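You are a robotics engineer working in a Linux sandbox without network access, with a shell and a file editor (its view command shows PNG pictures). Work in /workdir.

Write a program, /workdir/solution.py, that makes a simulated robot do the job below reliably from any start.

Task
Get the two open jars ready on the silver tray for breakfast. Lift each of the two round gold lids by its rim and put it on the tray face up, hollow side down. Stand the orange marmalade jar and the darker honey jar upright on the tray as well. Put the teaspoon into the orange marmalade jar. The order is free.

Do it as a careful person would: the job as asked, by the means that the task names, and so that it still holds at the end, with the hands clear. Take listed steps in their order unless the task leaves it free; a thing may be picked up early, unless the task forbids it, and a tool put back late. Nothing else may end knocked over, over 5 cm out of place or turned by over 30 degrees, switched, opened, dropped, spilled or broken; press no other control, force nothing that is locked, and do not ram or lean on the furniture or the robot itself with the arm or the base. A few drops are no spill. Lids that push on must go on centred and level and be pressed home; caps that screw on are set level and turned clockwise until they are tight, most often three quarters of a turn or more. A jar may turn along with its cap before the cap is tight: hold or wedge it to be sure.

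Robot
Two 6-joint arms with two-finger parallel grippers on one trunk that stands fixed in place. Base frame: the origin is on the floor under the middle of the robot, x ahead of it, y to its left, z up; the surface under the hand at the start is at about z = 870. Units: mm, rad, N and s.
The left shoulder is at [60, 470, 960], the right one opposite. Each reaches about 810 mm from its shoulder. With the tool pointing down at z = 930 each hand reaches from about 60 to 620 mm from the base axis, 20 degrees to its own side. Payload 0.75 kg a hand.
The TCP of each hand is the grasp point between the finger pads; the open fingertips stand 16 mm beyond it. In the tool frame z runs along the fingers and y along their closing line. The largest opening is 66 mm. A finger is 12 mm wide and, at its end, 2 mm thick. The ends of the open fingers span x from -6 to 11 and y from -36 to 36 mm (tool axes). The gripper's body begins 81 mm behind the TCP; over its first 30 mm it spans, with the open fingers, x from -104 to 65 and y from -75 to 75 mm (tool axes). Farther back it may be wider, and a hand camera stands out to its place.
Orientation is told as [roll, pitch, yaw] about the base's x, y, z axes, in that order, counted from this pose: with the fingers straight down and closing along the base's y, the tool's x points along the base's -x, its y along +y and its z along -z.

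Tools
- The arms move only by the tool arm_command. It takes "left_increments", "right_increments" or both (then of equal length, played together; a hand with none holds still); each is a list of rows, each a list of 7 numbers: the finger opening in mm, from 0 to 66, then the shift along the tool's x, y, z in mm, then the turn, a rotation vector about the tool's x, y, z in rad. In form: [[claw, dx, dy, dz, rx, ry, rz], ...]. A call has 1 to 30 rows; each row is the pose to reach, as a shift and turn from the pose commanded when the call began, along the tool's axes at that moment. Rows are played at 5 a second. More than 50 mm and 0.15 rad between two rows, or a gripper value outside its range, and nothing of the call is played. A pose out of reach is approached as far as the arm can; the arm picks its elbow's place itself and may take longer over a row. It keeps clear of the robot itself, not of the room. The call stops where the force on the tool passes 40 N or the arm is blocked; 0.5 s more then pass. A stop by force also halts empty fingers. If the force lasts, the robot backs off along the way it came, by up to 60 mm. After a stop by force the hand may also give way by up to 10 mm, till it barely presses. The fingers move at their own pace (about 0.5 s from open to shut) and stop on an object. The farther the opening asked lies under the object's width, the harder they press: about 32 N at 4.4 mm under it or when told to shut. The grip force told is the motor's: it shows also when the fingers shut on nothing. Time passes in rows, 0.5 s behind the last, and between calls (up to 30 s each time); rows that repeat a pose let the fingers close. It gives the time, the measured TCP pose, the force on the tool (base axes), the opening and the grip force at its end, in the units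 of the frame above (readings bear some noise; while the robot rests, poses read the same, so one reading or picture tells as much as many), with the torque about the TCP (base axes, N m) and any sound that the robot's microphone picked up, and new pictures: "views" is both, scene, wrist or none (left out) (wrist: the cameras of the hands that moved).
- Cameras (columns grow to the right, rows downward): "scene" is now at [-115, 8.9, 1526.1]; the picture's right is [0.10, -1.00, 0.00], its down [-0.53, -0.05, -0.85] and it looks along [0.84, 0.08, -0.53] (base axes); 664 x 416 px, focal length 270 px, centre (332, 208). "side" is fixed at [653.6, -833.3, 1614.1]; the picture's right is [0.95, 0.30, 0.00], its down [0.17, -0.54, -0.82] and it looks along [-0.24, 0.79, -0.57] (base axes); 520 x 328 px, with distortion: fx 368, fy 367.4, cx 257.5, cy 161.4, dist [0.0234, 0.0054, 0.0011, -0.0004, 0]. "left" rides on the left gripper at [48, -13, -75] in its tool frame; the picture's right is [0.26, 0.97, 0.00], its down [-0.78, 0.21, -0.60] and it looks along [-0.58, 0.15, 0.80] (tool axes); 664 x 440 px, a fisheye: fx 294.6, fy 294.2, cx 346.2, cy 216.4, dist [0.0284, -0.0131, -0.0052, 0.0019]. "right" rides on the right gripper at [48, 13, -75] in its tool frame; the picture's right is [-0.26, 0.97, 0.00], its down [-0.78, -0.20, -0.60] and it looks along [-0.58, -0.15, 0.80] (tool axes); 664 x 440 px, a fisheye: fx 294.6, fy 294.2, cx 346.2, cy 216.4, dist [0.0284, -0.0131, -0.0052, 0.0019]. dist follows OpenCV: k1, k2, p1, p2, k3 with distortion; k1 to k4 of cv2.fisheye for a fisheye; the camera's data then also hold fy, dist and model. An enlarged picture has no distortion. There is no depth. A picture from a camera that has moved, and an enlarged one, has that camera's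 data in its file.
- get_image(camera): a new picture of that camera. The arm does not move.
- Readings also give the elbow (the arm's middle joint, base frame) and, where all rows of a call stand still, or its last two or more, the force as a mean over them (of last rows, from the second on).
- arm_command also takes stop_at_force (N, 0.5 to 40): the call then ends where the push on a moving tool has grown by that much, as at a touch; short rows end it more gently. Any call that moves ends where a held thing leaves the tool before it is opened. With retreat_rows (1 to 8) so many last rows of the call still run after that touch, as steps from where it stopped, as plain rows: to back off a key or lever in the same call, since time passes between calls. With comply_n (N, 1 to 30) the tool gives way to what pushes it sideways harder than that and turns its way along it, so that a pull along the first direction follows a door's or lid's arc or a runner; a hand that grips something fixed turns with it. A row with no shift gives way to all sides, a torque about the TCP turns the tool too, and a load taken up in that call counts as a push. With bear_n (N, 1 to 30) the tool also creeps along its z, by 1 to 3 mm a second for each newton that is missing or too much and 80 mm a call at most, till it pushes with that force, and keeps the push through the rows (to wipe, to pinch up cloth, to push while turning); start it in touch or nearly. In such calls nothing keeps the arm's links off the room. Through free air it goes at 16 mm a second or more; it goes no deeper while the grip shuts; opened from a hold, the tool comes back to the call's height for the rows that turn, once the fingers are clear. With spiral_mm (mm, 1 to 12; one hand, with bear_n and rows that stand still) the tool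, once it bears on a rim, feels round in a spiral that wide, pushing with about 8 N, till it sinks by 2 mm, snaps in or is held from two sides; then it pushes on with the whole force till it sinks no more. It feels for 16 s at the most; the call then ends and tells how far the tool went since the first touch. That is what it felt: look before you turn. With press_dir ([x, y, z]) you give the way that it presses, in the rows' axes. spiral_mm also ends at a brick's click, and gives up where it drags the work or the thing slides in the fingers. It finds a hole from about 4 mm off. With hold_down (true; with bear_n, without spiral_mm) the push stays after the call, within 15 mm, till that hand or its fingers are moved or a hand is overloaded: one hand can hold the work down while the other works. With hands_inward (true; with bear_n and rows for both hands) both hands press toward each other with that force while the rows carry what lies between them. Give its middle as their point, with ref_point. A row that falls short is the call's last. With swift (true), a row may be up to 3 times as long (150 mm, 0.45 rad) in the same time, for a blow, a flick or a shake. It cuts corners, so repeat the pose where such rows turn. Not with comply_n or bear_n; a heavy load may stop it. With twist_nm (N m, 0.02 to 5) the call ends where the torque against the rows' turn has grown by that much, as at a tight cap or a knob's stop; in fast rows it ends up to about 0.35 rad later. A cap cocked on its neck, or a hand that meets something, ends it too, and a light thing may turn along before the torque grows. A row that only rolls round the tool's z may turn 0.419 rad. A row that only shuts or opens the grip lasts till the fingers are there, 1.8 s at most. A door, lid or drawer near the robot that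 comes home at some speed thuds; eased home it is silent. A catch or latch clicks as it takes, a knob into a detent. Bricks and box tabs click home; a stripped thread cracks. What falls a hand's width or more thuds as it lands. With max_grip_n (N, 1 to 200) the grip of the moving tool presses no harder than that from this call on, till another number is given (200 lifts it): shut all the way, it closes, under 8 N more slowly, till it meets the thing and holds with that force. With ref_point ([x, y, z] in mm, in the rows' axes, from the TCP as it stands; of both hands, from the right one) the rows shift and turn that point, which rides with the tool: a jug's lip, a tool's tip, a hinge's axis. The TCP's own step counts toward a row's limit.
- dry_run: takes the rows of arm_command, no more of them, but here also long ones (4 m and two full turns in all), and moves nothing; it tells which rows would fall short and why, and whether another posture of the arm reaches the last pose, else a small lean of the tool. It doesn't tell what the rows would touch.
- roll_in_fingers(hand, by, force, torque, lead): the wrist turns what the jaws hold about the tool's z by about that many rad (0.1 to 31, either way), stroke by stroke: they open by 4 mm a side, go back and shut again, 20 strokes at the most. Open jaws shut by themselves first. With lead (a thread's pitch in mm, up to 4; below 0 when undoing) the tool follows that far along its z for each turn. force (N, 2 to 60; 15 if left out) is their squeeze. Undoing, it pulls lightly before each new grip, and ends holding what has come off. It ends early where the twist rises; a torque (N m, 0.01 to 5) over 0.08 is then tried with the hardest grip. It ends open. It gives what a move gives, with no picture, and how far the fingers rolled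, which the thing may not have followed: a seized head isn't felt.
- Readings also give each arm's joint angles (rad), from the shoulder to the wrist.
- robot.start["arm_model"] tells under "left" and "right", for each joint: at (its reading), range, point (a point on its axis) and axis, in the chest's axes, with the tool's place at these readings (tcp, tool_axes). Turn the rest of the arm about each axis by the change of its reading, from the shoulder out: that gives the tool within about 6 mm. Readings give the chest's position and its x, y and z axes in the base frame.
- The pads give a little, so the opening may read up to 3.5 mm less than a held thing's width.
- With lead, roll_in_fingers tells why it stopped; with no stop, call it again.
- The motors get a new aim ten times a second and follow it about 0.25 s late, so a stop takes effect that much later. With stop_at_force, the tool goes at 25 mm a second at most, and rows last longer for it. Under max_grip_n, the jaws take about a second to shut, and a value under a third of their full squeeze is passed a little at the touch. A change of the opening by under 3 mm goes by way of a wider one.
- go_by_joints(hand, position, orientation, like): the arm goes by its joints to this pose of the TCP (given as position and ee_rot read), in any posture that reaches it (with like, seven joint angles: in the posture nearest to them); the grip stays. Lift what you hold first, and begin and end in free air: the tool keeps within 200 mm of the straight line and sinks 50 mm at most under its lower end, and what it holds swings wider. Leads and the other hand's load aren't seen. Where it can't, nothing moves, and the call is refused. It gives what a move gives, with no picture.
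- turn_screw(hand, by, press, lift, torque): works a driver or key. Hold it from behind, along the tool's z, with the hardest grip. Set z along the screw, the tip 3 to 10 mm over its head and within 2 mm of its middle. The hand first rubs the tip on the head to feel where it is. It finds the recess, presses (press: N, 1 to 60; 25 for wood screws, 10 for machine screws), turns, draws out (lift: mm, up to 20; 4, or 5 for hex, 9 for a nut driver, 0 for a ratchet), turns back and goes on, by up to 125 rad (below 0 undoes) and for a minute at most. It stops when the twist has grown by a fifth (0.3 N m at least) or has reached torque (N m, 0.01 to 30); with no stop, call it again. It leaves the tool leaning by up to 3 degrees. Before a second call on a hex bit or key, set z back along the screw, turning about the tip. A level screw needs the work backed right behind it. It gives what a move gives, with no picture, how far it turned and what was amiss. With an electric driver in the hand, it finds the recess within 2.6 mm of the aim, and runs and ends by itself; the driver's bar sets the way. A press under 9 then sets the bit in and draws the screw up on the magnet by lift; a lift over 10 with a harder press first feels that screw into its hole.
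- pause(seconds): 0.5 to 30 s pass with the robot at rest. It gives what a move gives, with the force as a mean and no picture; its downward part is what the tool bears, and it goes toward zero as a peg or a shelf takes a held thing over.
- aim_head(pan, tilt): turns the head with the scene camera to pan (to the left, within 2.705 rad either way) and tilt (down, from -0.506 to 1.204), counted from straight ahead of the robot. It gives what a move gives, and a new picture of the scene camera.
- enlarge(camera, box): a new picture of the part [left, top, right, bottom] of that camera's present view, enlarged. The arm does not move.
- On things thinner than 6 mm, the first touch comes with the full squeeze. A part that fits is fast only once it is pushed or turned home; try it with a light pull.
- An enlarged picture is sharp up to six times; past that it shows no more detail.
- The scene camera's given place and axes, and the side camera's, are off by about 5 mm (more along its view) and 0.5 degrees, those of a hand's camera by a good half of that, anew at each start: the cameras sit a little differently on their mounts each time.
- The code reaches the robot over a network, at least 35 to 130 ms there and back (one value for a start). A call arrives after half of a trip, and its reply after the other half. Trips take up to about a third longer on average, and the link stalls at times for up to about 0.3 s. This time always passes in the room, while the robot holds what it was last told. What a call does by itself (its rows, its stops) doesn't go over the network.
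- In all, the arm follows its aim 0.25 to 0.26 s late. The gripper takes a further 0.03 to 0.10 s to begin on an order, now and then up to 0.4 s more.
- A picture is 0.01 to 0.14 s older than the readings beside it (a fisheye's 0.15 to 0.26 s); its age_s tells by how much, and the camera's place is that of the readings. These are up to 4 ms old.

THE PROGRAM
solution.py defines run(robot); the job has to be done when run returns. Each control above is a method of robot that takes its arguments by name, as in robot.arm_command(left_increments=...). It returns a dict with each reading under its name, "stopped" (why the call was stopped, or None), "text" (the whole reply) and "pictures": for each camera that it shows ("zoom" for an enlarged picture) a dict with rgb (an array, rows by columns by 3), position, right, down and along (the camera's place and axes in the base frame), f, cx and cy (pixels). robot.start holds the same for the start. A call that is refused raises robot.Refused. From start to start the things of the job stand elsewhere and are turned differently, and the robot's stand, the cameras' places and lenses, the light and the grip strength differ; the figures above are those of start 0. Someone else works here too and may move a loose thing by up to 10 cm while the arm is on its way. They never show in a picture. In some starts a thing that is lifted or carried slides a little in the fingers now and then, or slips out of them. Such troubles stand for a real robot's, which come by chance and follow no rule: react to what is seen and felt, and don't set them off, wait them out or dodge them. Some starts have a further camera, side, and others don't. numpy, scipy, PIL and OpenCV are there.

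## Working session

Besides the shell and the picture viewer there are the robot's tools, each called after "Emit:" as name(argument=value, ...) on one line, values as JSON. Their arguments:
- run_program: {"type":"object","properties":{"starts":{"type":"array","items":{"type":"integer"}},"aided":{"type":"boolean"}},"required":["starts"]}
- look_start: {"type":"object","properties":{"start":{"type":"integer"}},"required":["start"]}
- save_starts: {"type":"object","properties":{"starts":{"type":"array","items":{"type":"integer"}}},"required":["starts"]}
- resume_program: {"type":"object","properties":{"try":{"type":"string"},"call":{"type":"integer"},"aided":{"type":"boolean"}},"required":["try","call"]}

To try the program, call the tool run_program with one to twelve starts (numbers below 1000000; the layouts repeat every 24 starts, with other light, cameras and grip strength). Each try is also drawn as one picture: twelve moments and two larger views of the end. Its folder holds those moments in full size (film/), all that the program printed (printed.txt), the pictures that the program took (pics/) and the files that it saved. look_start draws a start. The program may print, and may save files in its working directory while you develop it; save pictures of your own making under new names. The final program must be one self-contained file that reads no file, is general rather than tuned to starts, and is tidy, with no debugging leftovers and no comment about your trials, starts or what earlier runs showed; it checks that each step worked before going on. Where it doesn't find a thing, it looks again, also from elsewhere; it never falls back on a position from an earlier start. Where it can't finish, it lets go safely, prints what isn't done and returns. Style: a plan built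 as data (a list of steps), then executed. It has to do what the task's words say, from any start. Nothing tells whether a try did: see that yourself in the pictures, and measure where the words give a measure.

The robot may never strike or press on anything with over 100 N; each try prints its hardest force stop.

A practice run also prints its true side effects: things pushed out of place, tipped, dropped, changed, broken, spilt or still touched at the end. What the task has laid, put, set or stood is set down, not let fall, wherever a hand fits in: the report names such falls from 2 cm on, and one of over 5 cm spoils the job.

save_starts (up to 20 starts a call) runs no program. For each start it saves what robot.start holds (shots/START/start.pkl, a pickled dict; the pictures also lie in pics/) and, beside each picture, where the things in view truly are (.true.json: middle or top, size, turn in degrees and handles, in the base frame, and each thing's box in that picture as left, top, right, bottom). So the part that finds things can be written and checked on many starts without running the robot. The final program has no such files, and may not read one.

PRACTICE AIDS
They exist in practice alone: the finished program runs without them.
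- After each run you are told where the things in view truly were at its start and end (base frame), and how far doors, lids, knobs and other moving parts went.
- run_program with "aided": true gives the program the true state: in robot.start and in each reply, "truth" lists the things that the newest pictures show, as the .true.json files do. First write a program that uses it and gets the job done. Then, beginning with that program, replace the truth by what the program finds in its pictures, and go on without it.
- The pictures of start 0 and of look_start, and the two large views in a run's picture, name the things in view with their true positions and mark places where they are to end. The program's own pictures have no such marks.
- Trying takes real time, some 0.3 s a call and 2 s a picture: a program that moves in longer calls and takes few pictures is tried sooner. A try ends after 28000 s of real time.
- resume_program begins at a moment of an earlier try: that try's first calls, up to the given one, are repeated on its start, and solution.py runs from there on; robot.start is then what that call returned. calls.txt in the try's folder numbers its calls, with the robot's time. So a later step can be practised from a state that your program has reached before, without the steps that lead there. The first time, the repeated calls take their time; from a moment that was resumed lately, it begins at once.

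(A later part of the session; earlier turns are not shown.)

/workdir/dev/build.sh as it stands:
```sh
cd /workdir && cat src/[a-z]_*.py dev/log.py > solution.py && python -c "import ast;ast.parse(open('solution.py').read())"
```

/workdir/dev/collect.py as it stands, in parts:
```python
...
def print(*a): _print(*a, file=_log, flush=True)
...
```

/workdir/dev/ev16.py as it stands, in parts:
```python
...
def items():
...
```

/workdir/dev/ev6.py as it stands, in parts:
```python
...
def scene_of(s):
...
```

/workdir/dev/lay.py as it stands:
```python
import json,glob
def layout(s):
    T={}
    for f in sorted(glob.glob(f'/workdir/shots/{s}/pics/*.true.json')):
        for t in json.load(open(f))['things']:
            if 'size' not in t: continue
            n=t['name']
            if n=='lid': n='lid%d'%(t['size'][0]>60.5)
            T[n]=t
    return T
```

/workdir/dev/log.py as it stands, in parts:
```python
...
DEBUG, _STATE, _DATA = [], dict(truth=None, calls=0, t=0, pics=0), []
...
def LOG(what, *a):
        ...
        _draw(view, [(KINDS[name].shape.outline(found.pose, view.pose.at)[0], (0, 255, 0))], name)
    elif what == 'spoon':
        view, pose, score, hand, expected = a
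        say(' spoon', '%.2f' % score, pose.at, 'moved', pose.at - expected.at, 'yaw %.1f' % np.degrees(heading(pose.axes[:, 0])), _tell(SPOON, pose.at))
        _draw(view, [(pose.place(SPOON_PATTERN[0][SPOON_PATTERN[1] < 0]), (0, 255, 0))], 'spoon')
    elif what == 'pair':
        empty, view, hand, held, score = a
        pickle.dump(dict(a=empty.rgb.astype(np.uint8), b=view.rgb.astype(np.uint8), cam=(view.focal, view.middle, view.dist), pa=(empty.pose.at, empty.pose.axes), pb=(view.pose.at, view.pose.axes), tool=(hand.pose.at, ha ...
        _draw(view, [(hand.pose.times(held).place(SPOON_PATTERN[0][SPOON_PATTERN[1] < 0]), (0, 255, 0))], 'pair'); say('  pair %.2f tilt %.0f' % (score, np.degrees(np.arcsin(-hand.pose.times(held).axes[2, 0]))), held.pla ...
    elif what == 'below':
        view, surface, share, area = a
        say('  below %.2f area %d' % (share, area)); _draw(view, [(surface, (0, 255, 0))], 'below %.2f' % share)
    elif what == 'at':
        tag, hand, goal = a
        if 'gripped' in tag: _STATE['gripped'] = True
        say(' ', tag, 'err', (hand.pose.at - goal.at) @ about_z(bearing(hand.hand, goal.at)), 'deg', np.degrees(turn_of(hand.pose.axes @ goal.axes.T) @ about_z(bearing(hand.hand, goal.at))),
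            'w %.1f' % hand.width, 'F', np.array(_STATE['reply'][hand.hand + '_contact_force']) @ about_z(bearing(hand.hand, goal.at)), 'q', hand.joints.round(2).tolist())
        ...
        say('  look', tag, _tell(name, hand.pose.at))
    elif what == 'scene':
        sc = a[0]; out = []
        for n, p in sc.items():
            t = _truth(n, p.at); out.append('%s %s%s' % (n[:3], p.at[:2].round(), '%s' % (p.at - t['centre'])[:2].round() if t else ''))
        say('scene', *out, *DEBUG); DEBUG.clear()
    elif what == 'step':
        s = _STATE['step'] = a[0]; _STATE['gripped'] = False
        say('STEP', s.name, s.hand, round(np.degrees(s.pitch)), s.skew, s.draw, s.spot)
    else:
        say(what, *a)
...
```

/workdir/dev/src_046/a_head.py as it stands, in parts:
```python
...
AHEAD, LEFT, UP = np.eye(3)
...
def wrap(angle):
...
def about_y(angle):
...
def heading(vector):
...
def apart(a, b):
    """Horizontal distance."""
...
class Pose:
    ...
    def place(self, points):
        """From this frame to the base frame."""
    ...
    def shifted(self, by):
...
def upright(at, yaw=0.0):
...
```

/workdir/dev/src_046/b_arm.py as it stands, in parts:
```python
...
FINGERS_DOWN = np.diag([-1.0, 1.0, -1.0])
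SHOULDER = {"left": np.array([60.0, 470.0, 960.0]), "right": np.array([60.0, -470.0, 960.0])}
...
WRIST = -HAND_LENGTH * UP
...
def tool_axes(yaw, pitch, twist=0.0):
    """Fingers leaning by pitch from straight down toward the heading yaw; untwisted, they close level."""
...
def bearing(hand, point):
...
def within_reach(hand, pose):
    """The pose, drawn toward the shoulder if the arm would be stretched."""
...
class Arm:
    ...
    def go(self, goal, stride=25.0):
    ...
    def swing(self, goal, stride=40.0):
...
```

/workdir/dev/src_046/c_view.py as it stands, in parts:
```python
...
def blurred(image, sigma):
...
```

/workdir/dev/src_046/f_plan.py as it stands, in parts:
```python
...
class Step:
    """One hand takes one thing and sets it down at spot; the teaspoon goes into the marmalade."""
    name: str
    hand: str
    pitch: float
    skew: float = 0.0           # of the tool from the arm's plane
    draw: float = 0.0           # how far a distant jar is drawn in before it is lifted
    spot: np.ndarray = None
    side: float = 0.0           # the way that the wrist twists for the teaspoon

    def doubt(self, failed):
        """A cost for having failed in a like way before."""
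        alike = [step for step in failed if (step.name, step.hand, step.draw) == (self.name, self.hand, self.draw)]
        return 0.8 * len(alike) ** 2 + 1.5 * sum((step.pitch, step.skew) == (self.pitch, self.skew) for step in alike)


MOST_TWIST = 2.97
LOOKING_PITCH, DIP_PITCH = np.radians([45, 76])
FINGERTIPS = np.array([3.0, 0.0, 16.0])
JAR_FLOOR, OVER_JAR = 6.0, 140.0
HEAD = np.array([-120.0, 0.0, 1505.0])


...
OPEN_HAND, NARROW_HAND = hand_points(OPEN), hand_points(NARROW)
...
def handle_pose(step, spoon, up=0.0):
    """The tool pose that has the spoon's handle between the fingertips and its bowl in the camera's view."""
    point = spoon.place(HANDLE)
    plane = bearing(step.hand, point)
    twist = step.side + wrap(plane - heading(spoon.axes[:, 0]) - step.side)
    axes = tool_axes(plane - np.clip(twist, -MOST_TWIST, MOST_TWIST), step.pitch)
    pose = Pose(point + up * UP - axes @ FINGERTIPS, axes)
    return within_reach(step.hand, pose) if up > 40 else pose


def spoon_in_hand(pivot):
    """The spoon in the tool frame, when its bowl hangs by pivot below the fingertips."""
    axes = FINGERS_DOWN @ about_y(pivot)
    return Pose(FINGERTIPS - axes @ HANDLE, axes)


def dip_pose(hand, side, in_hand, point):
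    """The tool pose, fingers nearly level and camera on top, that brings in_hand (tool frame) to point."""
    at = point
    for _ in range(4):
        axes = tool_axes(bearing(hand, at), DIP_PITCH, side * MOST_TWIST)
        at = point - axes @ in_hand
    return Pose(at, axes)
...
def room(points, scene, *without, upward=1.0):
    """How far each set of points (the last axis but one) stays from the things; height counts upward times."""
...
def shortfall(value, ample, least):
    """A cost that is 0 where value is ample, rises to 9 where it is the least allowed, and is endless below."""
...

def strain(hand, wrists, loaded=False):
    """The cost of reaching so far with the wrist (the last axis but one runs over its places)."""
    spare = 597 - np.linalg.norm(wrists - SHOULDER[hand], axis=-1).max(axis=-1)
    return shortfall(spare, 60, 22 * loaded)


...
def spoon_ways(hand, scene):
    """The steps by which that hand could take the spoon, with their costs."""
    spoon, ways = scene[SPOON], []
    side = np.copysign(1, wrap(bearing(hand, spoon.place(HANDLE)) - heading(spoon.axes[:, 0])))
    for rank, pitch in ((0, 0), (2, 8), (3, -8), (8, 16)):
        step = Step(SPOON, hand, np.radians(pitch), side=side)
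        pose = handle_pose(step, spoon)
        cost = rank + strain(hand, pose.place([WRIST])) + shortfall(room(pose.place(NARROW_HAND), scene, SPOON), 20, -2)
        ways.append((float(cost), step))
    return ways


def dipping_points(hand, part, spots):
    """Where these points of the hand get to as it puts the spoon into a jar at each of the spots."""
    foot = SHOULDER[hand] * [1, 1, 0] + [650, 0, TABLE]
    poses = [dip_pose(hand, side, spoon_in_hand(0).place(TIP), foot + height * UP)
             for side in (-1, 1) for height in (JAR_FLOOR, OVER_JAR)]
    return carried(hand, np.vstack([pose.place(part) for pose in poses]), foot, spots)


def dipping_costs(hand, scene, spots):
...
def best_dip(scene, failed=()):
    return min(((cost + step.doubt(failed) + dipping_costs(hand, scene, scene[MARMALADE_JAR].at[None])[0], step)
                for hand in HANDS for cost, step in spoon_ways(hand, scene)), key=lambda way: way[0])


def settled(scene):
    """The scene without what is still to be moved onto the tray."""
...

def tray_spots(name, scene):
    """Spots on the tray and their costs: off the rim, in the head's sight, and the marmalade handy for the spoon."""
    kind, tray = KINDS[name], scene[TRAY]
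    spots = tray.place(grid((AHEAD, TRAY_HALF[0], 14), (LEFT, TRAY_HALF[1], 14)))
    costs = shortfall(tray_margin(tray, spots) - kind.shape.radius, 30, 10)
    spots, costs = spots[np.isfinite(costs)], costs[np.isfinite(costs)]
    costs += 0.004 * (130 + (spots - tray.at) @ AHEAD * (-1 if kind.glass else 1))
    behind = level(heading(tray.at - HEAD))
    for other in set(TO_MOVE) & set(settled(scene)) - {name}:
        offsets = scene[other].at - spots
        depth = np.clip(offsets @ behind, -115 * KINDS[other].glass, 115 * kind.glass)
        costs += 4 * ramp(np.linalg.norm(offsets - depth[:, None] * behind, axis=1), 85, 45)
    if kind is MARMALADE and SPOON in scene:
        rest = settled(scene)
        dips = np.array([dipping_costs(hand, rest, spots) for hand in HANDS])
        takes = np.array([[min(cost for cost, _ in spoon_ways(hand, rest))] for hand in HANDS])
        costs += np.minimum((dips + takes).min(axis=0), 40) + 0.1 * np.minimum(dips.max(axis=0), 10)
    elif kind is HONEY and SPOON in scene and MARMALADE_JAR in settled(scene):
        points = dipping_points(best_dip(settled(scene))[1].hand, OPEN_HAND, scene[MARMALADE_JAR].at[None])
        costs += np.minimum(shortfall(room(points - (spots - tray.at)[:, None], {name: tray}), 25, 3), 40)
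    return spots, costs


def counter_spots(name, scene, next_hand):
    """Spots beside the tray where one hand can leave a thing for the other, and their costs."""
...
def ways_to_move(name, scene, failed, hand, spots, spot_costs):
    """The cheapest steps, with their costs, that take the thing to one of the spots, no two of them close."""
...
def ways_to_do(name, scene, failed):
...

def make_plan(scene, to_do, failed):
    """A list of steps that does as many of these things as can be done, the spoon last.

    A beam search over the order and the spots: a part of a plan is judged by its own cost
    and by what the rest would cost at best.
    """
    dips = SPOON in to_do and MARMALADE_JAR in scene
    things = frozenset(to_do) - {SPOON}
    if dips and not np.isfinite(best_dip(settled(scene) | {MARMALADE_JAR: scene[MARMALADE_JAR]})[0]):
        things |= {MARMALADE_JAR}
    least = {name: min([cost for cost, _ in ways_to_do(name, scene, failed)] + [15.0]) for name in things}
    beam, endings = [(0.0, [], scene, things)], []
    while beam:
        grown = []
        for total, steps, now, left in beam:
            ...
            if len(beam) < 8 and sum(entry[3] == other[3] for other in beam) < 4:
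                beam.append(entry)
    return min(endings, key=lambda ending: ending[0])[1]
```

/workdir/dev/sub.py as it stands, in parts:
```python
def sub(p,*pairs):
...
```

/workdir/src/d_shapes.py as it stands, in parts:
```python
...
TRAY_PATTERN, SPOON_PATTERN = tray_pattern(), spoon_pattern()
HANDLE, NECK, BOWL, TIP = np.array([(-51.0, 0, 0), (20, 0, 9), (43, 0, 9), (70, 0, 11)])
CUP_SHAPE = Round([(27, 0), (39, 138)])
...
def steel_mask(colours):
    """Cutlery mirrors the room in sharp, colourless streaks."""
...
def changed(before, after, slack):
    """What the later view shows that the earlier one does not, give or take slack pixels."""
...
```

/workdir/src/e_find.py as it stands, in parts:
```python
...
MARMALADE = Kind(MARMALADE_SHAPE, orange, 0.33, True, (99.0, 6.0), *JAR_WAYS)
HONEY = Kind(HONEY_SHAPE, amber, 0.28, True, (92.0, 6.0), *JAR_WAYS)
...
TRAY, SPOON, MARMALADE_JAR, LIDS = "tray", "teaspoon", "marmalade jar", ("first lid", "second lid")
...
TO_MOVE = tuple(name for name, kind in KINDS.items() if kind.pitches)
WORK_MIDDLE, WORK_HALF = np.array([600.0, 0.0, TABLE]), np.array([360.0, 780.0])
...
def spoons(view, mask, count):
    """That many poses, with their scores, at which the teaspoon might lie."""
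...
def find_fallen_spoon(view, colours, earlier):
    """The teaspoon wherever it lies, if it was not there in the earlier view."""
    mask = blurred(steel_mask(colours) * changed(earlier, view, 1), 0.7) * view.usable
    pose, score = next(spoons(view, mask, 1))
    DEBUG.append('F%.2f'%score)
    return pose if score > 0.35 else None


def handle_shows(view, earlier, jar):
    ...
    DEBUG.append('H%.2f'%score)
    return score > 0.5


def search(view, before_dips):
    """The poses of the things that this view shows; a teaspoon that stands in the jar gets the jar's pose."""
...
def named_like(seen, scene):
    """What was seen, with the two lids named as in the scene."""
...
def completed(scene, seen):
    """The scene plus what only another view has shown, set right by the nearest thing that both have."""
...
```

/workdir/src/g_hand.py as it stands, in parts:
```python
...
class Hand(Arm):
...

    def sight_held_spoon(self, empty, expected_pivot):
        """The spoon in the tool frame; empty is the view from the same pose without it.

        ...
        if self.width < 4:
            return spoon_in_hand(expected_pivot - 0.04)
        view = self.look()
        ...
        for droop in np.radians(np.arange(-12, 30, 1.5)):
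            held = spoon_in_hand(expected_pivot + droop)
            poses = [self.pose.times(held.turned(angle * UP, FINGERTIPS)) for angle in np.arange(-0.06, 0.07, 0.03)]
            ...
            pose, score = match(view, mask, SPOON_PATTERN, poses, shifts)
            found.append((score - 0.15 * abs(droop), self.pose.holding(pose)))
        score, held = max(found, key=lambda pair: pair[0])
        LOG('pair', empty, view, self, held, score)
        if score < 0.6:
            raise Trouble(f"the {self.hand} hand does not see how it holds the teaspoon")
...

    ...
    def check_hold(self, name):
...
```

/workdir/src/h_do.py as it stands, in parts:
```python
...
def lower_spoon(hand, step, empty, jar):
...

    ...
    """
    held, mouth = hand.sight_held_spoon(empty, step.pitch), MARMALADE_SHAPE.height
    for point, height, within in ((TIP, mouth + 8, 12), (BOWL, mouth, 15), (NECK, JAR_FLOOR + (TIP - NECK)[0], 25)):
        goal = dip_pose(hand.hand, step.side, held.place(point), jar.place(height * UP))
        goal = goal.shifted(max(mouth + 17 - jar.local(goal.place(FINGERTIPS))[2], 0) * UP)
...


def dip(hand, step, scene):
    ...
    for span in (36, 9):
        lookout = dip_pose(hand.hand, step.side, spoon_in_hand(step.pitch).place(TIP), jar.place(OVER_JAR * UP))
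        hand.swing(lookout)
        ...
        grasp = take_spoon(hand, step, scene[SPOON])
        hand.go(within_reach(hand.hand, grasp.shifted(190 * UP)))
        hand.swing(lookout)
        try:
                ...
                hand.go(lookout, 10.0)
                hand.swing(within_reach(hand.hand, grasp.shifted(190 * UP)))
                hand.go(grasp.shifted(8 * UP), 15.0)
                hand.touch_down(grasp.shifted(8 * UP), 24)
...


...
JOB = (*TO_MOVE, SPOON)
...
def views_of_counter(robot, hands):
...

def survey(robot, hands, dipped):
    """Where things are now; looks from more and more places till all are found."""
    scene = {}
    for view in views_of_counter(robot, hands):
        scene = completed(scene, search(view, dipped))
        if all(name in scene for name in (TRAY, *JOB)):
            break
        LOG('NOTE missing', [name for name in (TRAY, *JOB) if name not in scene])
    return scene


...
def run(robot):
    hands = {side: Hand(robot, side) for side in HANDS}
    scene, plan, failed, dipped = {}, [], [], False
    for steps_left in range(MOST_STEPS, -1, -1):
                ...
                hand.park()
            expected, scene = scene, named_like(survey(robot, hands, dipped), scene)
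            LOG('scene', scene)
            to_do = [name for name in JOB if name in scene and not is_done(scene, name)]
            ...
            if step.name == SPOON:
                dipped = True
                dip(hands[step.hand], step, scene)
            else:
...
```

View /workdir/dev/m.png

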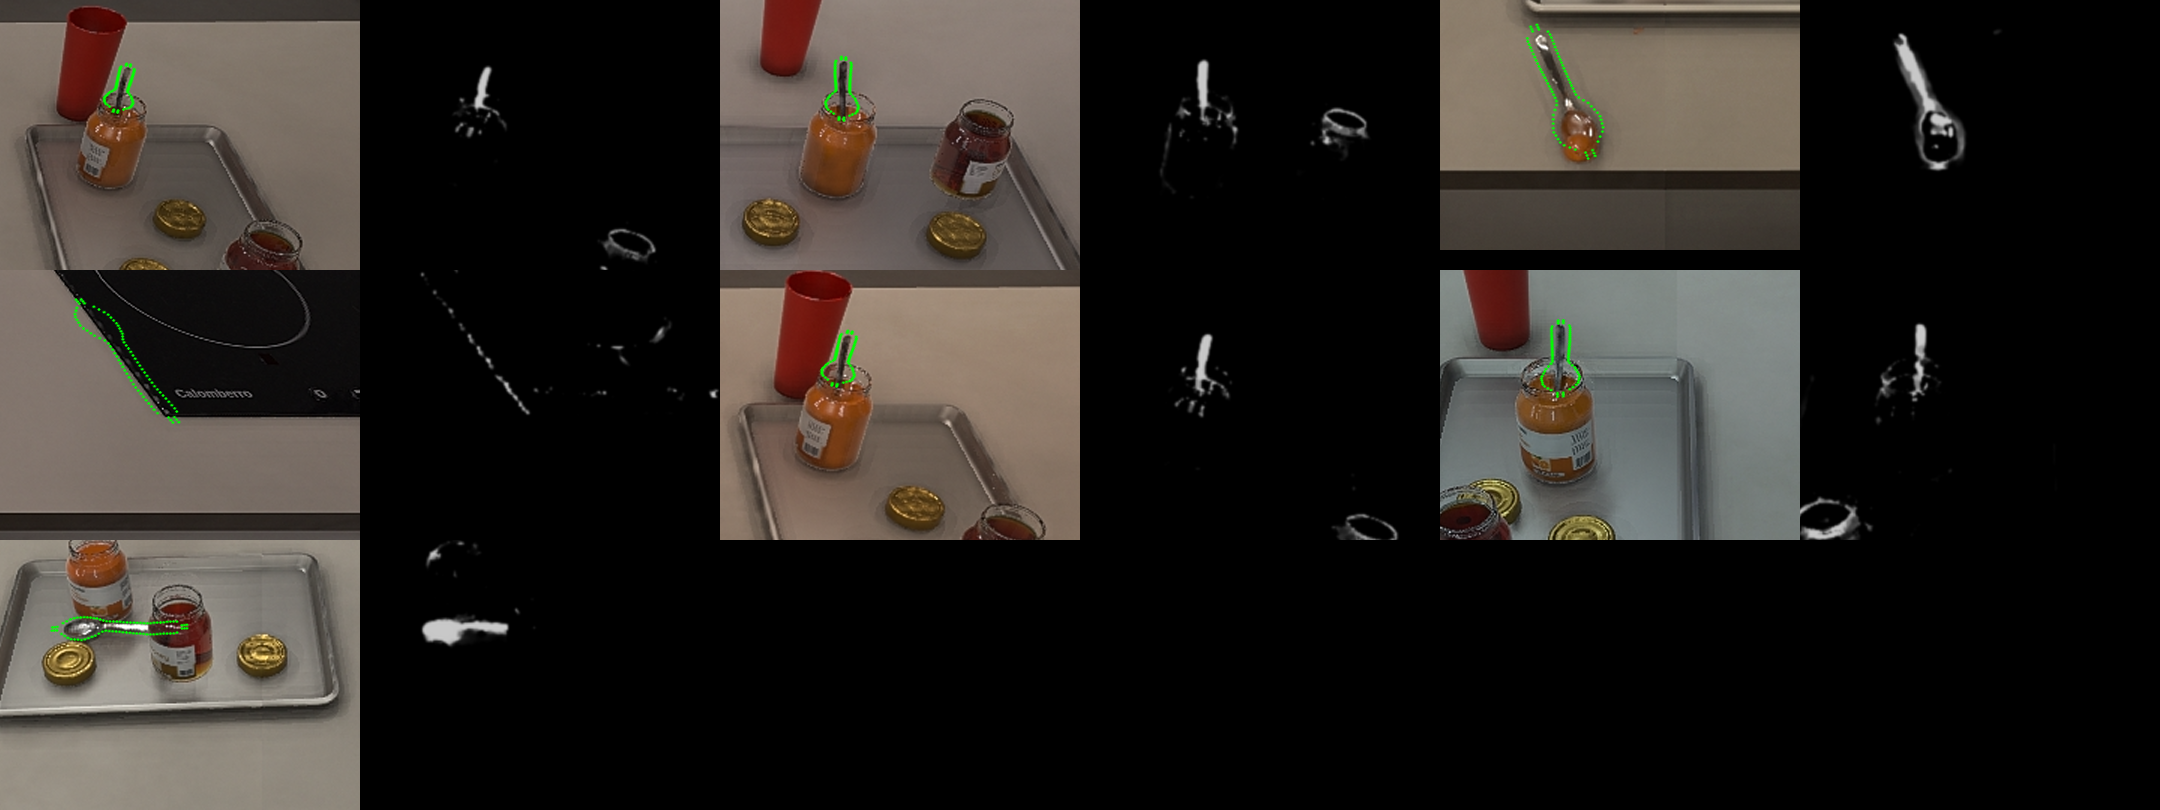

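```bash
cd /workdir && cat > /tmp/e3.py <<'EOF'
exec(open('dev/sub.py').read())
sub('src/e_find.py',
'''    mask = blurred(steel_mask(colours) * changed(earlier, view, 1), 0.7) * view.usable
    pose, score = next(spoons(view, mask, 1))''',
'''    pose, score = next(spoons(view, blurred(steel_mask(colours) * changed(earlier, view, 1), 0.7), 1))''',
'return pose if score > 0.35 else None','return pose if score > 0.38 else None',
'    return score > 0.5\n','    return score > 0.6\n')
sub('src/d_shapes.py',
'HANDLE, NECK, BOWL, TIP = np.array([(-51.0, 0, 0), (20, 0, 9), (43, 0, 9), (70, 0, 11)])',
'NECK, BOWL, TIP = np.array([(20.0, 0, 9), (43, 0, 9), (70, 0, 11)])')
sub('src/f_plan.py',
'''    side: float = 0.0           # the way that the wrist twists for the teaspoon
''','''    side: float = 0.0           # the way that the wrist twists for the teaspoon
    pinch: float = -51.0        # where the teaspoon is held, from its middle toward the bowl
''',
'''        return 0.8 * len(alike) ** 2 + 1.5 * sum((step.pitch, step.skew) == (self.pitch, self.skew) for step in alike)''',
'''        same = [step for step in alike if (step.pitch, step.skew, step.pinch) == (self.pitch, self.skew, self.pinch)]
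        return 0.8 * len(alike) ** 2 + 1.5 * len(same)''',
'''    point = spoon.place(HANDLE)
    plane''','''    point = spoon.place(step.pinch * AHEAD)
    plane''',
'''def spoon_in_hand(pivot):
    """The spoon in the tool frame, when its bowl hangs by pivot below the fingertips."""
    axes = FINGERS_DOWN @ about_y(pivot)
    return Pose(FINGERTIPS - axes @ HANDLE, axes)


def dip_pose(hand, side, in_hand, point):
    """The tool pose, fingers nearly level and camera on top, that brings in_hand (tool frame) to point."""
    at = point
    for _ in range(4):
        axes = tool_axes(bearing(hand, at), DIP_PITCH, side * MOST_TWIST)
''','''def spoon_in_hand(step, droop=0.0):
    """The spoon in the tool frame, when its bowl has sunk by droop since it was pinched."""
    axes = FINGERS_DOWN @ about_y(step.pitch + droop)
    return Pose(FINGERTIPS - step.pinch * axes[:, 0], axes)


def dip_pose(step, in_hand, point):
    """The tool pose, fingers nearly level and camera on top, that brings in_hand (tool frame) to point."""
    at = point
    for _ in range(4):
        axes = tool_axes(bearing(step.hand, at), DIP_PITCH, step.side * MOST_TWIST)
''',
'''    side = np.copysign(1, wrap(bearing(hand, spoon.place(HANDLE)) - heading(spoon.axes[:, 0])))
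    for rank, pitch in ((0, 0), (2, 8), (3, -8), (8, 16)):
        step = Step(SPOON, hand, np.radians(pitch), side=side)
        pose = handle_pose(step, spoon)
        cost = rank + strain(hand, pose.place([WRIST])) + shortfall(room(pose.place(NARROW_HAND), scene, SPOON), 20, -2)
        ways.append((float(cost), step))
    return ways
''','''    for (pitch, pitch_cost), (pinch, pinch_cost) in itertools.product(SPOON_PITCHES.items(), SPOON_PINCHES.items()):
        side = np.copysign(1, wrap(bearing(hand, spoon.place(pinch * AHEAD)) - heading(spoon.axes[:, 0])))
        step = Step(SPOON, hand, np.radians(pitch), side=side, pinch=pinch)
        pose = handle_pose(step, spoon)
        cost = strain(hand, pose.place([WRIST])) + shortfall(room(pose.place(NARROW_HAND), scene, SPOON), 20, -2)
        ways.append((pitch_cost + pinch_cost + float(cost), step))
    return ways
''',
'''    poses = [dip_pose(hand, side, spoon_in_hand(0).place(TIP), foot + height * UP)
             for side in (-1, 1) for height in (JAR_FLOOR, OVER_JAR)]
''','''    steps = [Step(SPOON, hand, 0.0, side=side) for side in (-1, 1)]
    poses = [dip_pose(step, spoon_in_hand(step).place(TIP), foot + height * UP) for step in steps for height in (JAR_FLOOR, OVER_JAR)]
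''',
'''    return min(((cost + step.doubt(failed) + dipping_costs(hand, scene, scene[MARMALADE_JAR].at[None])[0], step)
                for hand in HANDS for cost, step in spoon_ways(hand, scene)), key=lambda way: way[0])
''','''    dips = {hand: dipping_costs(hand, scene, scene[MARMALADE_JAR].at[None])[0] for hand in HANDS}
    return cheapest((cost + step.doubt(failed) + dips[hand], step) for hand in HANDS for cost, step in spoon_ways(hand, scene))
''',
'''def strain(hand''','''def cheapest(ways):
    return min(ways, key=lambda way: way[0])


def strain(hand''',
'''def tray_spots(name, scene):
    """Spots on the tray and their costs: off the rim, in the head's sight, and the marmalade handy for the spoon."""''',
'''def spoon_costs(hand, name, scene, spots):
    """What it would cost that hand to fetch the spoon and to dip it, with the named thing at each of the spots."""
    rest = {other: pose for other, pose in settled(scene).items() if other != name}
    fetching, step = cheapest(spoon_ways(hand, {other: pose for other, pose in rest.items() if other not in TO_MOVE}))
    points, dipping = handle_pose(step, scene[SPOON]).place(NARROW_HAND), np.zeros(len(spots))
    if name == MARMALADE_JAR:
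        dipping += dipping_costs(hand, rest, spots)
    elif MARMALADE_JAR in rest:
        dipping += dipping_costs(hand, {}, rest[MARMALADE_JAR].at[None])
        points = np.vstack([points, dipping_points(hand, OPEN_HAND, rest[MARMALADE_JAR].at[None])[0]])
    gap = room(points - (spots - WORK_MIDDLE)[:, None], {name: upright(WORK_MIDDLE)})
    return fetching + shortfall(gap, 25, 3), dipping


def tray_spots(name, scene):
    """Spots on the tray and their costs: off the rim, in the head's sight, and handy for dealing with the spoon."""''',
'''    if kind is MARMALADE and SPOON in scene:
        rest = settled(scene)
        dips = np.array([dipping_costs(hand, rest, spots) for hand in HANDS])
        takes = np.array([[min(cost for cost, _ in spoon_ways(hand, rest))] for hand in HANDS])
        costs += np.minimum((dips + takes).min(axis=0), 40) + 0.1 * np.minimum(dips.max(axis=0), 10)
    elif kind is HONEY and SPOON in scene and MARMALADE_JAR in settled(scene):
        points = dipping_points(best_dip(settled(scene))[1].hand, OPEN_HAND, scene[MARMALADE_JAR].at[None])
        costs += np.minimum(shortfall(room(points - (spots - tray.at)[:, None], {name: tray}), 25, 3), 40)
    return spots, costs
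''','''    if SPOON in scene:
        fetching, dipping = np.stack([spoon_costs(hand, name, scene, spots) for hand in HANDS], axis=1)
        extra = np.minimum((fetching + dipping).min(axis=0), 40) + 0.1 * np.minimum(dipping.max(axis=0), 10)
        costs += extra if kind is MARMALADE else extra - extra.min()
    return spots, costs
''',
'''    if dips and not np.isfinite(best_dip(settled(scene) | {MARMALADE_JAR: scene[MARMALADE_JAR]})[0]):
        things |= {MARMALADE_JAR}
''','''    if dips and best_dip(settled(scene) | {MARMALADE_JAR: scene[MARMALADE_JAR]})[0] > 15:
        things |= set(TO_MOVE) & set(scene)
''',
'    return min(endings, key=lambda ending: ending[0])[1]','    return cheapest(endings)[1]',
'''JAR_FLOOR, OVER_JAR = 6.0, 140.0
''','''JAR_FLOOR, OVER_JAR = 6.0, 140.0
SPOON_PITCHES, SPOON_PINCHES = {0: 0, 8: 2, -8: 3, 16: 8}, {-51: 0, -38: 2, -25: 4, -12: 7}    # each with its cost
''')
sub('src/g_hand.py',
'def sight_held_spoon(self, empty, expected_pivot):','def sight_held_spoon(self, step, empty):',
'return spoon_in_hand(expected_pivot - 0.04)','return spoon_in_hand(step, -0.04)',
'held = spoon_in_hand(expected_pivot + droop)','held = spoon_in_hand(step, droop)',
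'score - 0.15 * abs(droop)','score - abs(droop - 0.03)',
'if score < 0.6:','if score < 0.35:')
sub('src/h_do.py',
'hand.sight_held_spoon(empty, step.pitch)','hand.sight_held_spoon(step, empty)',
'dip_pose(hand.hand, step.side, held.place(point)','dip_pose(step, held.place(point)',
'dip_pose(hand.hand, step.side, spoon_in_hand(step.pitch).place(TIP)','dip_pose(step, spoon_in_hand(step).place(TIP)',
'''        hand.go(within_reach(hand.hand, grasp.shifted(190 * UP)))
        hand.swing(lookout)''','''        aloft = within_reach(hand.hand, grasp.shifted(190 * UP - step.pinch * scene[SPOON].axes[:, 0]))
        hand.go(aloft)
        hand.check_hold(SPOON)
        hand.swing(lookout)''',
'''                hand.swing(within_reach(hand.hand, grasp.shifted(190 * UP)))
''','''                hand.swing(aloft)
''',
'''def survey(robot, hands, dipped):
    """Where things are now; looks from more and more places till all are found."""
    scene = {}
    for view in views_of_counter(robot, hands):
        scene = completed(scene, search(view, dipped))
''','''def survey(robot, hands, before_dips):
    """Where things are now, and the first view of it; looks from more and more places till all are found."""
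    scene, first = {}, None
    for view in views_of_counter(robot, hands):
        scene, first = completed(scene, search(view, before_dips)), first or view
''',
'''        LOG('NOTE missing', [name for name in (TRAY, *JOB) if name not in scene])
    return scene
''','''        LOG('NOTE missing', [name for name in (TRAY, *JOB) if name not in scene])
    return scene, first
''',
'scene, plan, failed, dipped = {}, [], [], False','scene, plan, failed, before_dips = {}, [], [], []',
'''            expected, scene = scene, named_like(survey(robot, hands, dipped), scene)
''','''            seen, view = survey(robot, hands, before_dips)
            expected, scene = scene, named_like(seen, scene)
''',
'                dipped = True\n','                before_dips.append(view)\n')
sub('dev/log.py','held.place(HANDLE)',"held.place(_STATE['step'].pinch * AHEAD)",
"s.skew, s.draw, s.spot)","s.skew, s.draw, s.spot if s.spot is not None else s.pinch)")
EOF
python /tmp/e3.py && sh dev/build.sh && cat dev/ev23.py dev/ev6.py; grep -n "HANDLE" src/*.py
```

```text
import sys; args=sys.argv[1:]; sys.argv=['x']; __name__='x'
exec(open('/workdir/dev/ev6.py').read())
ims=[]
for a in args:
    f=sorted(glob.glob('/workdir/runs/%s/h*.pkl'%a))[0]
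    P=pickle.load(open(f,'rb')); ax=P['axes']
    v=View(dict(rgb=np.array(Image.open(f[:-3]+'png')),f=P['f'][0],cx=P['c'][0],cy=P['c'][1],right=ax[:,0],down=ax[:,1],along=ax[:,2],position=P['at']))
    sc=search(v,False); t0=time.time(); plan=make_plan(sc,(*TO_MOVE,SPOON),[])
    print(a,'%.1fs'%(time.time()-t0),len(plan),costs_of(sc,plan)); ims.append(picture(sc,plan,a.split('start')[1]))
sheet(ims,min(len(ims),4))
exec(open('dev/common.py').read()); exec(open('dev/lay.py').read())
def scene_of(s):
    T={**layout(s+24),**layout(s)} if s<16 else layout(s)
    P=lambda t:upright([*t['centre'][:2],TABLE],np.radians(t['yaw']))
    sc={TRAY:P(T['baking tray']),SPOON:P(T['teaspoon']),MARMALADE_JAR:P(T['orange marmalade jar']),'honey jar':P(T['honey jar']),'first lid':P(T['lid1']),'second lid':P(T['lid0'])}
    sc['cup']=upright([850,sc[TRAY].at[1]+55,TABLE]); return sc
def picture(sc,plan,s):
    im=np.full((300,480,3),255,np.uint8); y0=sc[TRAY].at[1]; px=lambda p:(int(240-(p[1]-y0)/3),int(310-p[0]/3))
    cv2.polylines(im,[np.array([px(sc[TRAY].place([a*195,b*135,0])) for a,b in((1,1),(1,-1),(-1,-1),(-1,1))])],True,(0,0,0))
    col={MARMALADE_JAR:(255,128,0),'honey jar':(120,0,0),'cup':(255,0,0)}
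    for n in KINDS:
        if n in sc: cv2.circle(im,px(sc[n].at),int(KINDS[n].shape.radius/3),col.get(n,(190,170,0)),1)
    cv2.line(im,px(sc[SPOON].place([-70,0,0])),px(sc[SPOON].place([70,0,0])),(0,0,0)); cv2.circle(im,px(sc[SPOON].place([45,0,0])),5,(0,0,0))
    for k,st in enumerate(plan):
        if st.spot is not None: cv2.circle(im,px(st.spot),int(KINDS[st.name].shape.radius/3),col.get(st.name,(190,170,0)),-1)
    for k,st in enumerate(plan):
        p=st.spot if st.spot is not None else sc[SPOON].at
        cv2.putText(im,'%d%s%d%s%s'%(k,st.hand[0].upper(),round(np.degrees(st.pitch)),'*' if st.skew else '','d' if st.draw else ''),(px(p)[0]-18,px(p)[1]-12),0,.4,(0,0,255),1)
    im=im[20:240,80:400].copy(); cv2.putText(im,str(s),(5,20),0,.6,(0,0,0),2); return im
def costs_of(sc,plan):
    now=dict(sc); cs=[]
    for st in plan:
        if st.spot is None: cs.append('dip %.1f'%best_dip(now)[0]); continue
        cs.append('%s %.1f+%.1f m%d'%(st.name[:3],taking_cost(st,now),placing_costs(st,now,st.spot[None])[0],tray_margin(now[TRAY],st.spot)-KINDS[st.name].shape.radius)); now[st.name]=upright(st.spot)
    return ' | '.join(cs)
if __name__=='__main__':
  ims=[]
  for s in [int(a) for a in sys.argv[1:]] or range(24):
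    sc=scene_of(s); t0=time.time(); plan=make_plan(sc,(*TO_MOVE,SPOON),[])
    print(s,'%.1fs'%(time.time()-t0),len(plan),costs_of(sc,plan)); ims.append(picture(sc,plan,s))
  sheet(ims,4)
```

```bash
cd /workdir && sed -i "s/cs.append('dip %.1f'%best_dip(now)\[0\])/cs.append('dip %.1f %s p%d g%d'%(best_dip(now)[0],st.hand[0],np.degrees(st.pitch),st.pinch))/" dev/ev6.py && (OMP_NUM_THREADS=1 python dev/ev6.py $(seq 0 11) > /tmp/o0 2>&1 & OMP_NUM_THREADS=1 python dev/ev6.py $(seq 12 23) > /tmp/o1 2>&1; wait); cat /tmp/o0 /tmp/o1 | cut -c1-200
```

```text
0 9.7s 5 sec 0.0+3.5 m33 | fir 0.0+0.7 m61 | mar 0.0+0.6 m25 | hon 0.0+1.0 m31 | dip 0.0 l p0 g-51
1 6.5s 5 mar 0.0+0.8 m54 | sec 0.0+0.9 m61 | fir 0.0+1.3 m33 | hon 0.0+2.7 m27 | dip 0.5 l p0 g-51
2 11.5s 6 hon 0.0+0.9 m41 | sec 0.0+0.6 m61 | fir 0.0+8.2 m33 | mar 7.4+0.9 m-128 | mar 0.0+3.9 m26 | dip 8.8 r p8 g-51
3 17.6s 6 fir 0.7+0.5 m37 | sec 0.4+0.5 m47 | hon 7.4+0.5 m27 | mar 0.0+2.6 m-113 | mar 0.0+0.8 m40 | dip 0.0 r p0 g-51
4 5.8s 5 hon 0.0+0.9 m31 | fir 0.0+0.7 m61 | sec 0.0+1.4 m33 | mar 0.0+3.3 m26 | dip 3.0 l p0 g-51
5 7.7s 5 hon 0.0+0.8 m31 | mar 0.0+1.2 m68 | sec 0.0+1.4 m33 | fir 0.0+5.0 m33 | dip 0.4 r p0 g-51
6 9.4s 6 hon 0.0+0.7 m31 | mar 0.0+0.8 m26 | sec 2.9+1.2 m33 | fir 0.0+1.0 m-129 | fir 0.0+3.0 m33 | dip 3.3 l p0 g-51
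7 12.8s 5 fir 0.0+0.6 m61 | sec 0.0+0.6 m61 | mar 6.2+2.1 m25 | hon 9.6+0.7 m27 | dip 2.6 l p0 g-51
8 10.3s 6 sec 4.7+0.6 m61 | fir 0.3+0.6 m61 | mar 0.0+1.2 m26 | hon 0.0+0.8 m-112 | hon 0.0+3.9 m26 | dip 0.8 l p0 g-51
9 5.9s 5 fir 0.0+0.6 m61 | hon 0.0+0.6 m31 | sec 0.0+1.6 m33 | mar 0.0+2.7 m25 | dip 1.5 l p0 g-51
10 7.4s 5 mar 0.0+0.6 m40 | sec 0.0+3.7 m33 | fir 1.3+1.4 m33 | hon 0.0+5.2 m31 | dip 0.0 l p0 g-51
11 7.0s 5 fir 0.0+2.5 m33 | sec 0.0+0.6 m61 | hon 0.0+0.8 m41 | mar 0.0+1.2 m30 | dip 4.1 l p0 g-51
12 15.6s 5 fir 0.0+0.6 m47 | hon 0.0+0.9 m30 | sec 0.0+0.8 m61 | mar 9.2+0.9 m26 | dip 1.4 r p0 g-51
13 9.2s 6 hon 0.0+0.9 m26 | fir 0.1+0.6 m61 | mar 0.0+1.1 m54 | sec 0.0+0.5 m-115 | sec 0.0+5.4 m19 | dip 0.5 l p0 g-51
14 8.1s 5 mar 0.0+0.8 m40 | sec 0.0+2.3 m33 | fir 0.0+1.5 m33 | hon 0.0+1.5 m31 | dip 0.0 l p0 g-51
15 10.2s 4 fir 0.3+0.6 m61 | sec 2.6+0.5 m37 | mar 0.0+1.0 m40 | dip 0.0 l p0 g-51
16 10.6s 6 hon 6.4+0.7 m31 | fir 0.2+0.6 m61 | sec 0.0+0.5 m-115 | sec 2.5+2.0 m19 | mar 0.0+1.0 m40 | dip 0.7 l p0 g-51
17 7.6s 5 fir 0.0+3.5 m33 | hon 0.0+0.5 m31 | sec 0.0+1.2 m33 | mar 0.0+4.2 m26 | dip 1.4 r p0 g-51
18 6.9s 5 mar 0.0+0.6 m40 | sec 0.0+5.2 m33 | fir 0.1+1.5 m33 | hon 0.0+9.4 m31 | dip 0.0 l p0 g-51
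19 10.6s 6 fir 0.0+1.9 m37 | sec 0.0+4.7 m33 | mar 0.0+0.7 m68 | hon 0.0+0.7 m-141 | hon 0.0+4.0 m13 | dip 6.2 l p0 g-51
20 7.9s 6 fir 0.0+0.7 m61 | mar 0.0+0.8 m68 | sec 0.0+3.9 m33 | hon 0.0+0.6 m-118 | hon 0.0+5.2 m13 | dip 2.2 l p0 g-51
21 5.8s 5 fir 0.0+0.6 m61 | sec 0.0+2.5 m33 | hon 0.0+0.8 m31 | mar 0.0+1.2 m40 | dip 7.2 l p-8 g-38
22 8.9s 5 sec 0.0+3.3 m33 | fir 0.0+0.6 m61 | hon 0.0+0.8 m31 | mar 0.0+1.0 m26 | dip 0.4 l p0 g-51
23 11.0s 5 hon 0.0+1.0 m41 | sec 0.0+0.6 m61 | fir 0.8+7.4 m33 | mar 0.0+4.1 m12 | dip 8.6 l p0 g-51
```

```bash
cd /workdir && grep "STEP\|scene" runs/039_start63/log.txt | cut -c1-220 | head -12; cat > /tmp/t.py <<'EOF'
import sys; sys.argv=['x']; __name__='x'
exec(open('/workdir/dev/ev6.py').read())
sc=scene_of(15)
for n,p in sc.items(): print(n,p.at,[round(float(apart(p.at,SHOULDER[h]))) for h in HANDS])
for c,s in ways_to_do('honey jar',sc,[]): print(round(c,1),s)
s2=settled(sc)|{'honey jar':sc['honey jar']}
for c,s in ways_to_do('honey jar',s2,[]): print('alone',round(c,1),s)
EOF
python /tmp/t.py
```

```text
  7     8 scene tea [348. 334.][ 9. -4.] sec [481. -46.][11. -3.] cup [869. 266.] tra [566. 214.][ 6. -3.] mar [702. 482.][13.  0.] fir [479. 474.][ 9. -3.] hon [ 616. -128.][15. -3.] 0.98 /0.66/1.0 0.53 /0.77/1.0 0.5 /0
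  7     8 STEP second lid left 35 0.0 0 [536.6 102.4 870. ]
 36    72 scene tea [348. 334.][ 9. -4.] sec [543. 102.][15. -2.] cup [869. 266.] tra [568. 216.][ 8. -2.] mar [702. 482.][13.  0.] fir [479. 474.][ 9. -3.] hon [ 616. -128.][15. -3.] 0.98 /0.67/1.0 0.54 /0.76/1.0 0.51 /
 36    72 STEP marmalade jar left 55 0.0 0 [609.  297.5 870. ]
 67   126 scene tea [348. 334.][ 9. -4.] sec [543. 102.][15. -2.] cup [869. 266.] tra [570. 214.][10. -4.] mar [613. 299.][18.  2.] fir [479. 474.][ 9. -3.] hon [ 616. -128.][15. -3.] 0.98 /0.67/1.0 0.59 /0.75/1.0 0.51 /
 67   126 STEP first lid left 25 0.0 0 [511.4 326.7 870. ]
 96   172 scene tea [348. 334.][ 9. -4.] sec [543. 102.][15. -2.] cup [869. 266.] tra [566. 214.][ 6. -3.] mar [613. 299.][17.  2.] fir [519. 329.][14.  0.] hon [ 616. -128.][15. -3.] 0.97 /0.70/1.0 0.59 /0.77/1.0 0.51 /
 96   172 STEP honey jar right 55 0.0 0 [365. 120. 870.]
130   235 scene tea [348. 334.][ 9. -4.] sec [543. 102.][15. -2.] cup [869. 266.] tra [566. 214.][ 6. -3.] mar [613. 299.][17.  2.] fir [519. 329.][14.  0.] hon [359. 116.][ 9. -2.] 0.98 /0.67/1.0 0.59 /0.77/1.0 0.5 /0.7
130   235 STEP honey jar left 45 0.0 0 [607.3 157.5 870. ]
159   288 scene tea [348. 334.][ 9. -4.] sec [543. 103.][15. -1.] cup [869. 266.] tra [566. 214.][ 6. -3.] mar [613. 299.][17.  2.] fir [519. 329.][14.  0.] hon [620. 158.][17. -0.] 0.98 /0.68/1.0 0.59 /0.74/1.0 0.43 /0.
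159   288 STEP teaspoon left 0 0.0 0.0 None
tray [560. 217. 870.] [560, 850]
teaspoon [339. 337. 870.] [309, 854]
marmalade jar [689. 482. 870.] [629, 1141]
honey jar [ 601. -125.  870.] [804, 642]
first lid [470. 477. 870.] [410, 1032]
second lid [470. -43. 870.] [657, 592]
cup [850. 272. 870.] [814, 1084]
6.6 Step(name='honey jar', hand='right', pitch=np.float64(1.3089969389957472), skew=0.0, draw=0, spot=array([504., 105., 870.]), side=0.0, pinch=-51.0)
alone 6.6 Step(name='honey jar', hand='right', pitch=np.float64(1.3089969389957472), skew=0.0, draw=0, spot=array([504., 105., 870.]), side=0.0, pinch=-51.0)
```

```bash
cd /workdir && cat > /tmp/t.py <<'EOF'
import sys; sys.argv=['x']; __name__='x'
exec(open('/workdir/dev/ev6.py').read())
sc=scene_of(15)
plan=make_plan(sc,(*TO_MOVE,SPOON),[]); now=dict(sc)
for st in plan[:-1]: print(st); now[st.name]=upright(st.spot)
print([ (round(c,1),s.hand,s.spot) for c,s in ways_to_do('honey jar',now,[])])
sp,co=counter_spots('honey jar',now,'left')
for c,s in ways_to_move('honey jar',now,[],'right',sp,co):
    print(round(c,1),s.spot,[(round(c2,1),s2.hand,s2.spot) for c2,s2 in ways_to_do('honey jar',now|{'honey jar':upright(s.spot)},[])])
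src=open('/workdir/src/f_plan.py').read()
src=src[src.index('def make_plan'):].replace("beam.append(entry)\n","beam.append(entry)\n        print([(round(e[0],1),' '.join(s.name[:3] for s in e[1])) for e in beam])\n")
exec(src); make_plan(sc,(*TO_MOVE,SPOON),[])
EOF
python /tmp/t.py | sed 's/np.float64//g' | cut -c1-400
```

```text
Step(name='first lid', hand='left', pitch=(0.4363323129985824), skew=0.0, draw=0, spot=array([532., 301., 870.]), side=0.0, pinch=-51.0)
Step(name='second lid', hand='left', pitch=(0.6108652381980153), skew=0.0, draw=0, spot=array([532., 105., 870.]), side=0.0, pinch=-51.0)
Step(name='marmalade jar', hand='left', pitch=(0.7853981633974483), skew=0.0, draw=0, spot=array([602., 175., 870.]), side=0.0, pinch=-51.0)
[((12.2), 'right', array([365.,   0., 870.])), ((12.3), 'right', array([365.,  80., 870.]))]
12.2 [365.   0. 870.] [((47.0), 'left', array([504., 217., 870.]))]
12.3 [365.  80. 870.] [((47.6), 'left', array([504., 217., 870.]))]
12.6 [405. -40. 870.] [((47.3), 'left', array([504., 217., 870.]))]
13.1 [365. -80. 870.] [((46.7), 'left', array([504., 217., 870.]))]
[((6.6), 'hon'), ((1.2), 'fir'), ((2.0), 'mar'), ((3.9), 'sec'), ((2.1), 'mar'), ((4.0), 'sec'), ((1.4), 'fir'), ((2.2), 'mar')]
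[((7.9), 'hon fir'), ((8.6), 'hon mar'), ((7.9), 'fir hon'), ((5.1), 'fir sec'), ((8.6), 'mar hon'), ((5.8), 'mar sec'), ((5.1), 'sec fir'), ((5.8), 'sec mar')]
[((7.4), 'fir sec mar'), ((7.4), 'sec fir mar'), ((10.4), 'hon fir mar'), ((10.4), 'fir hon mar'), ((7.7), 'fir sec mar'), ((7.7), 'sec fir mar'), ((10.7), 'hon mar fir'), ((10.7), 'mar hon fir')]
[((19.7), 'fir sec mar hon'), ((19.7), 'sec fir mar hon'), ((19.8), 'fir sec mar hon'), ((19.8), 'sec fir mar hon')]
[((66.7), 'fir sec mar hon hon'), ((66.7), 'sec fir mar hon hon'), ((67.4), 'fir sec mar hon hon'), ((67.4), 'sec fir mar hon hon')]
[]
```

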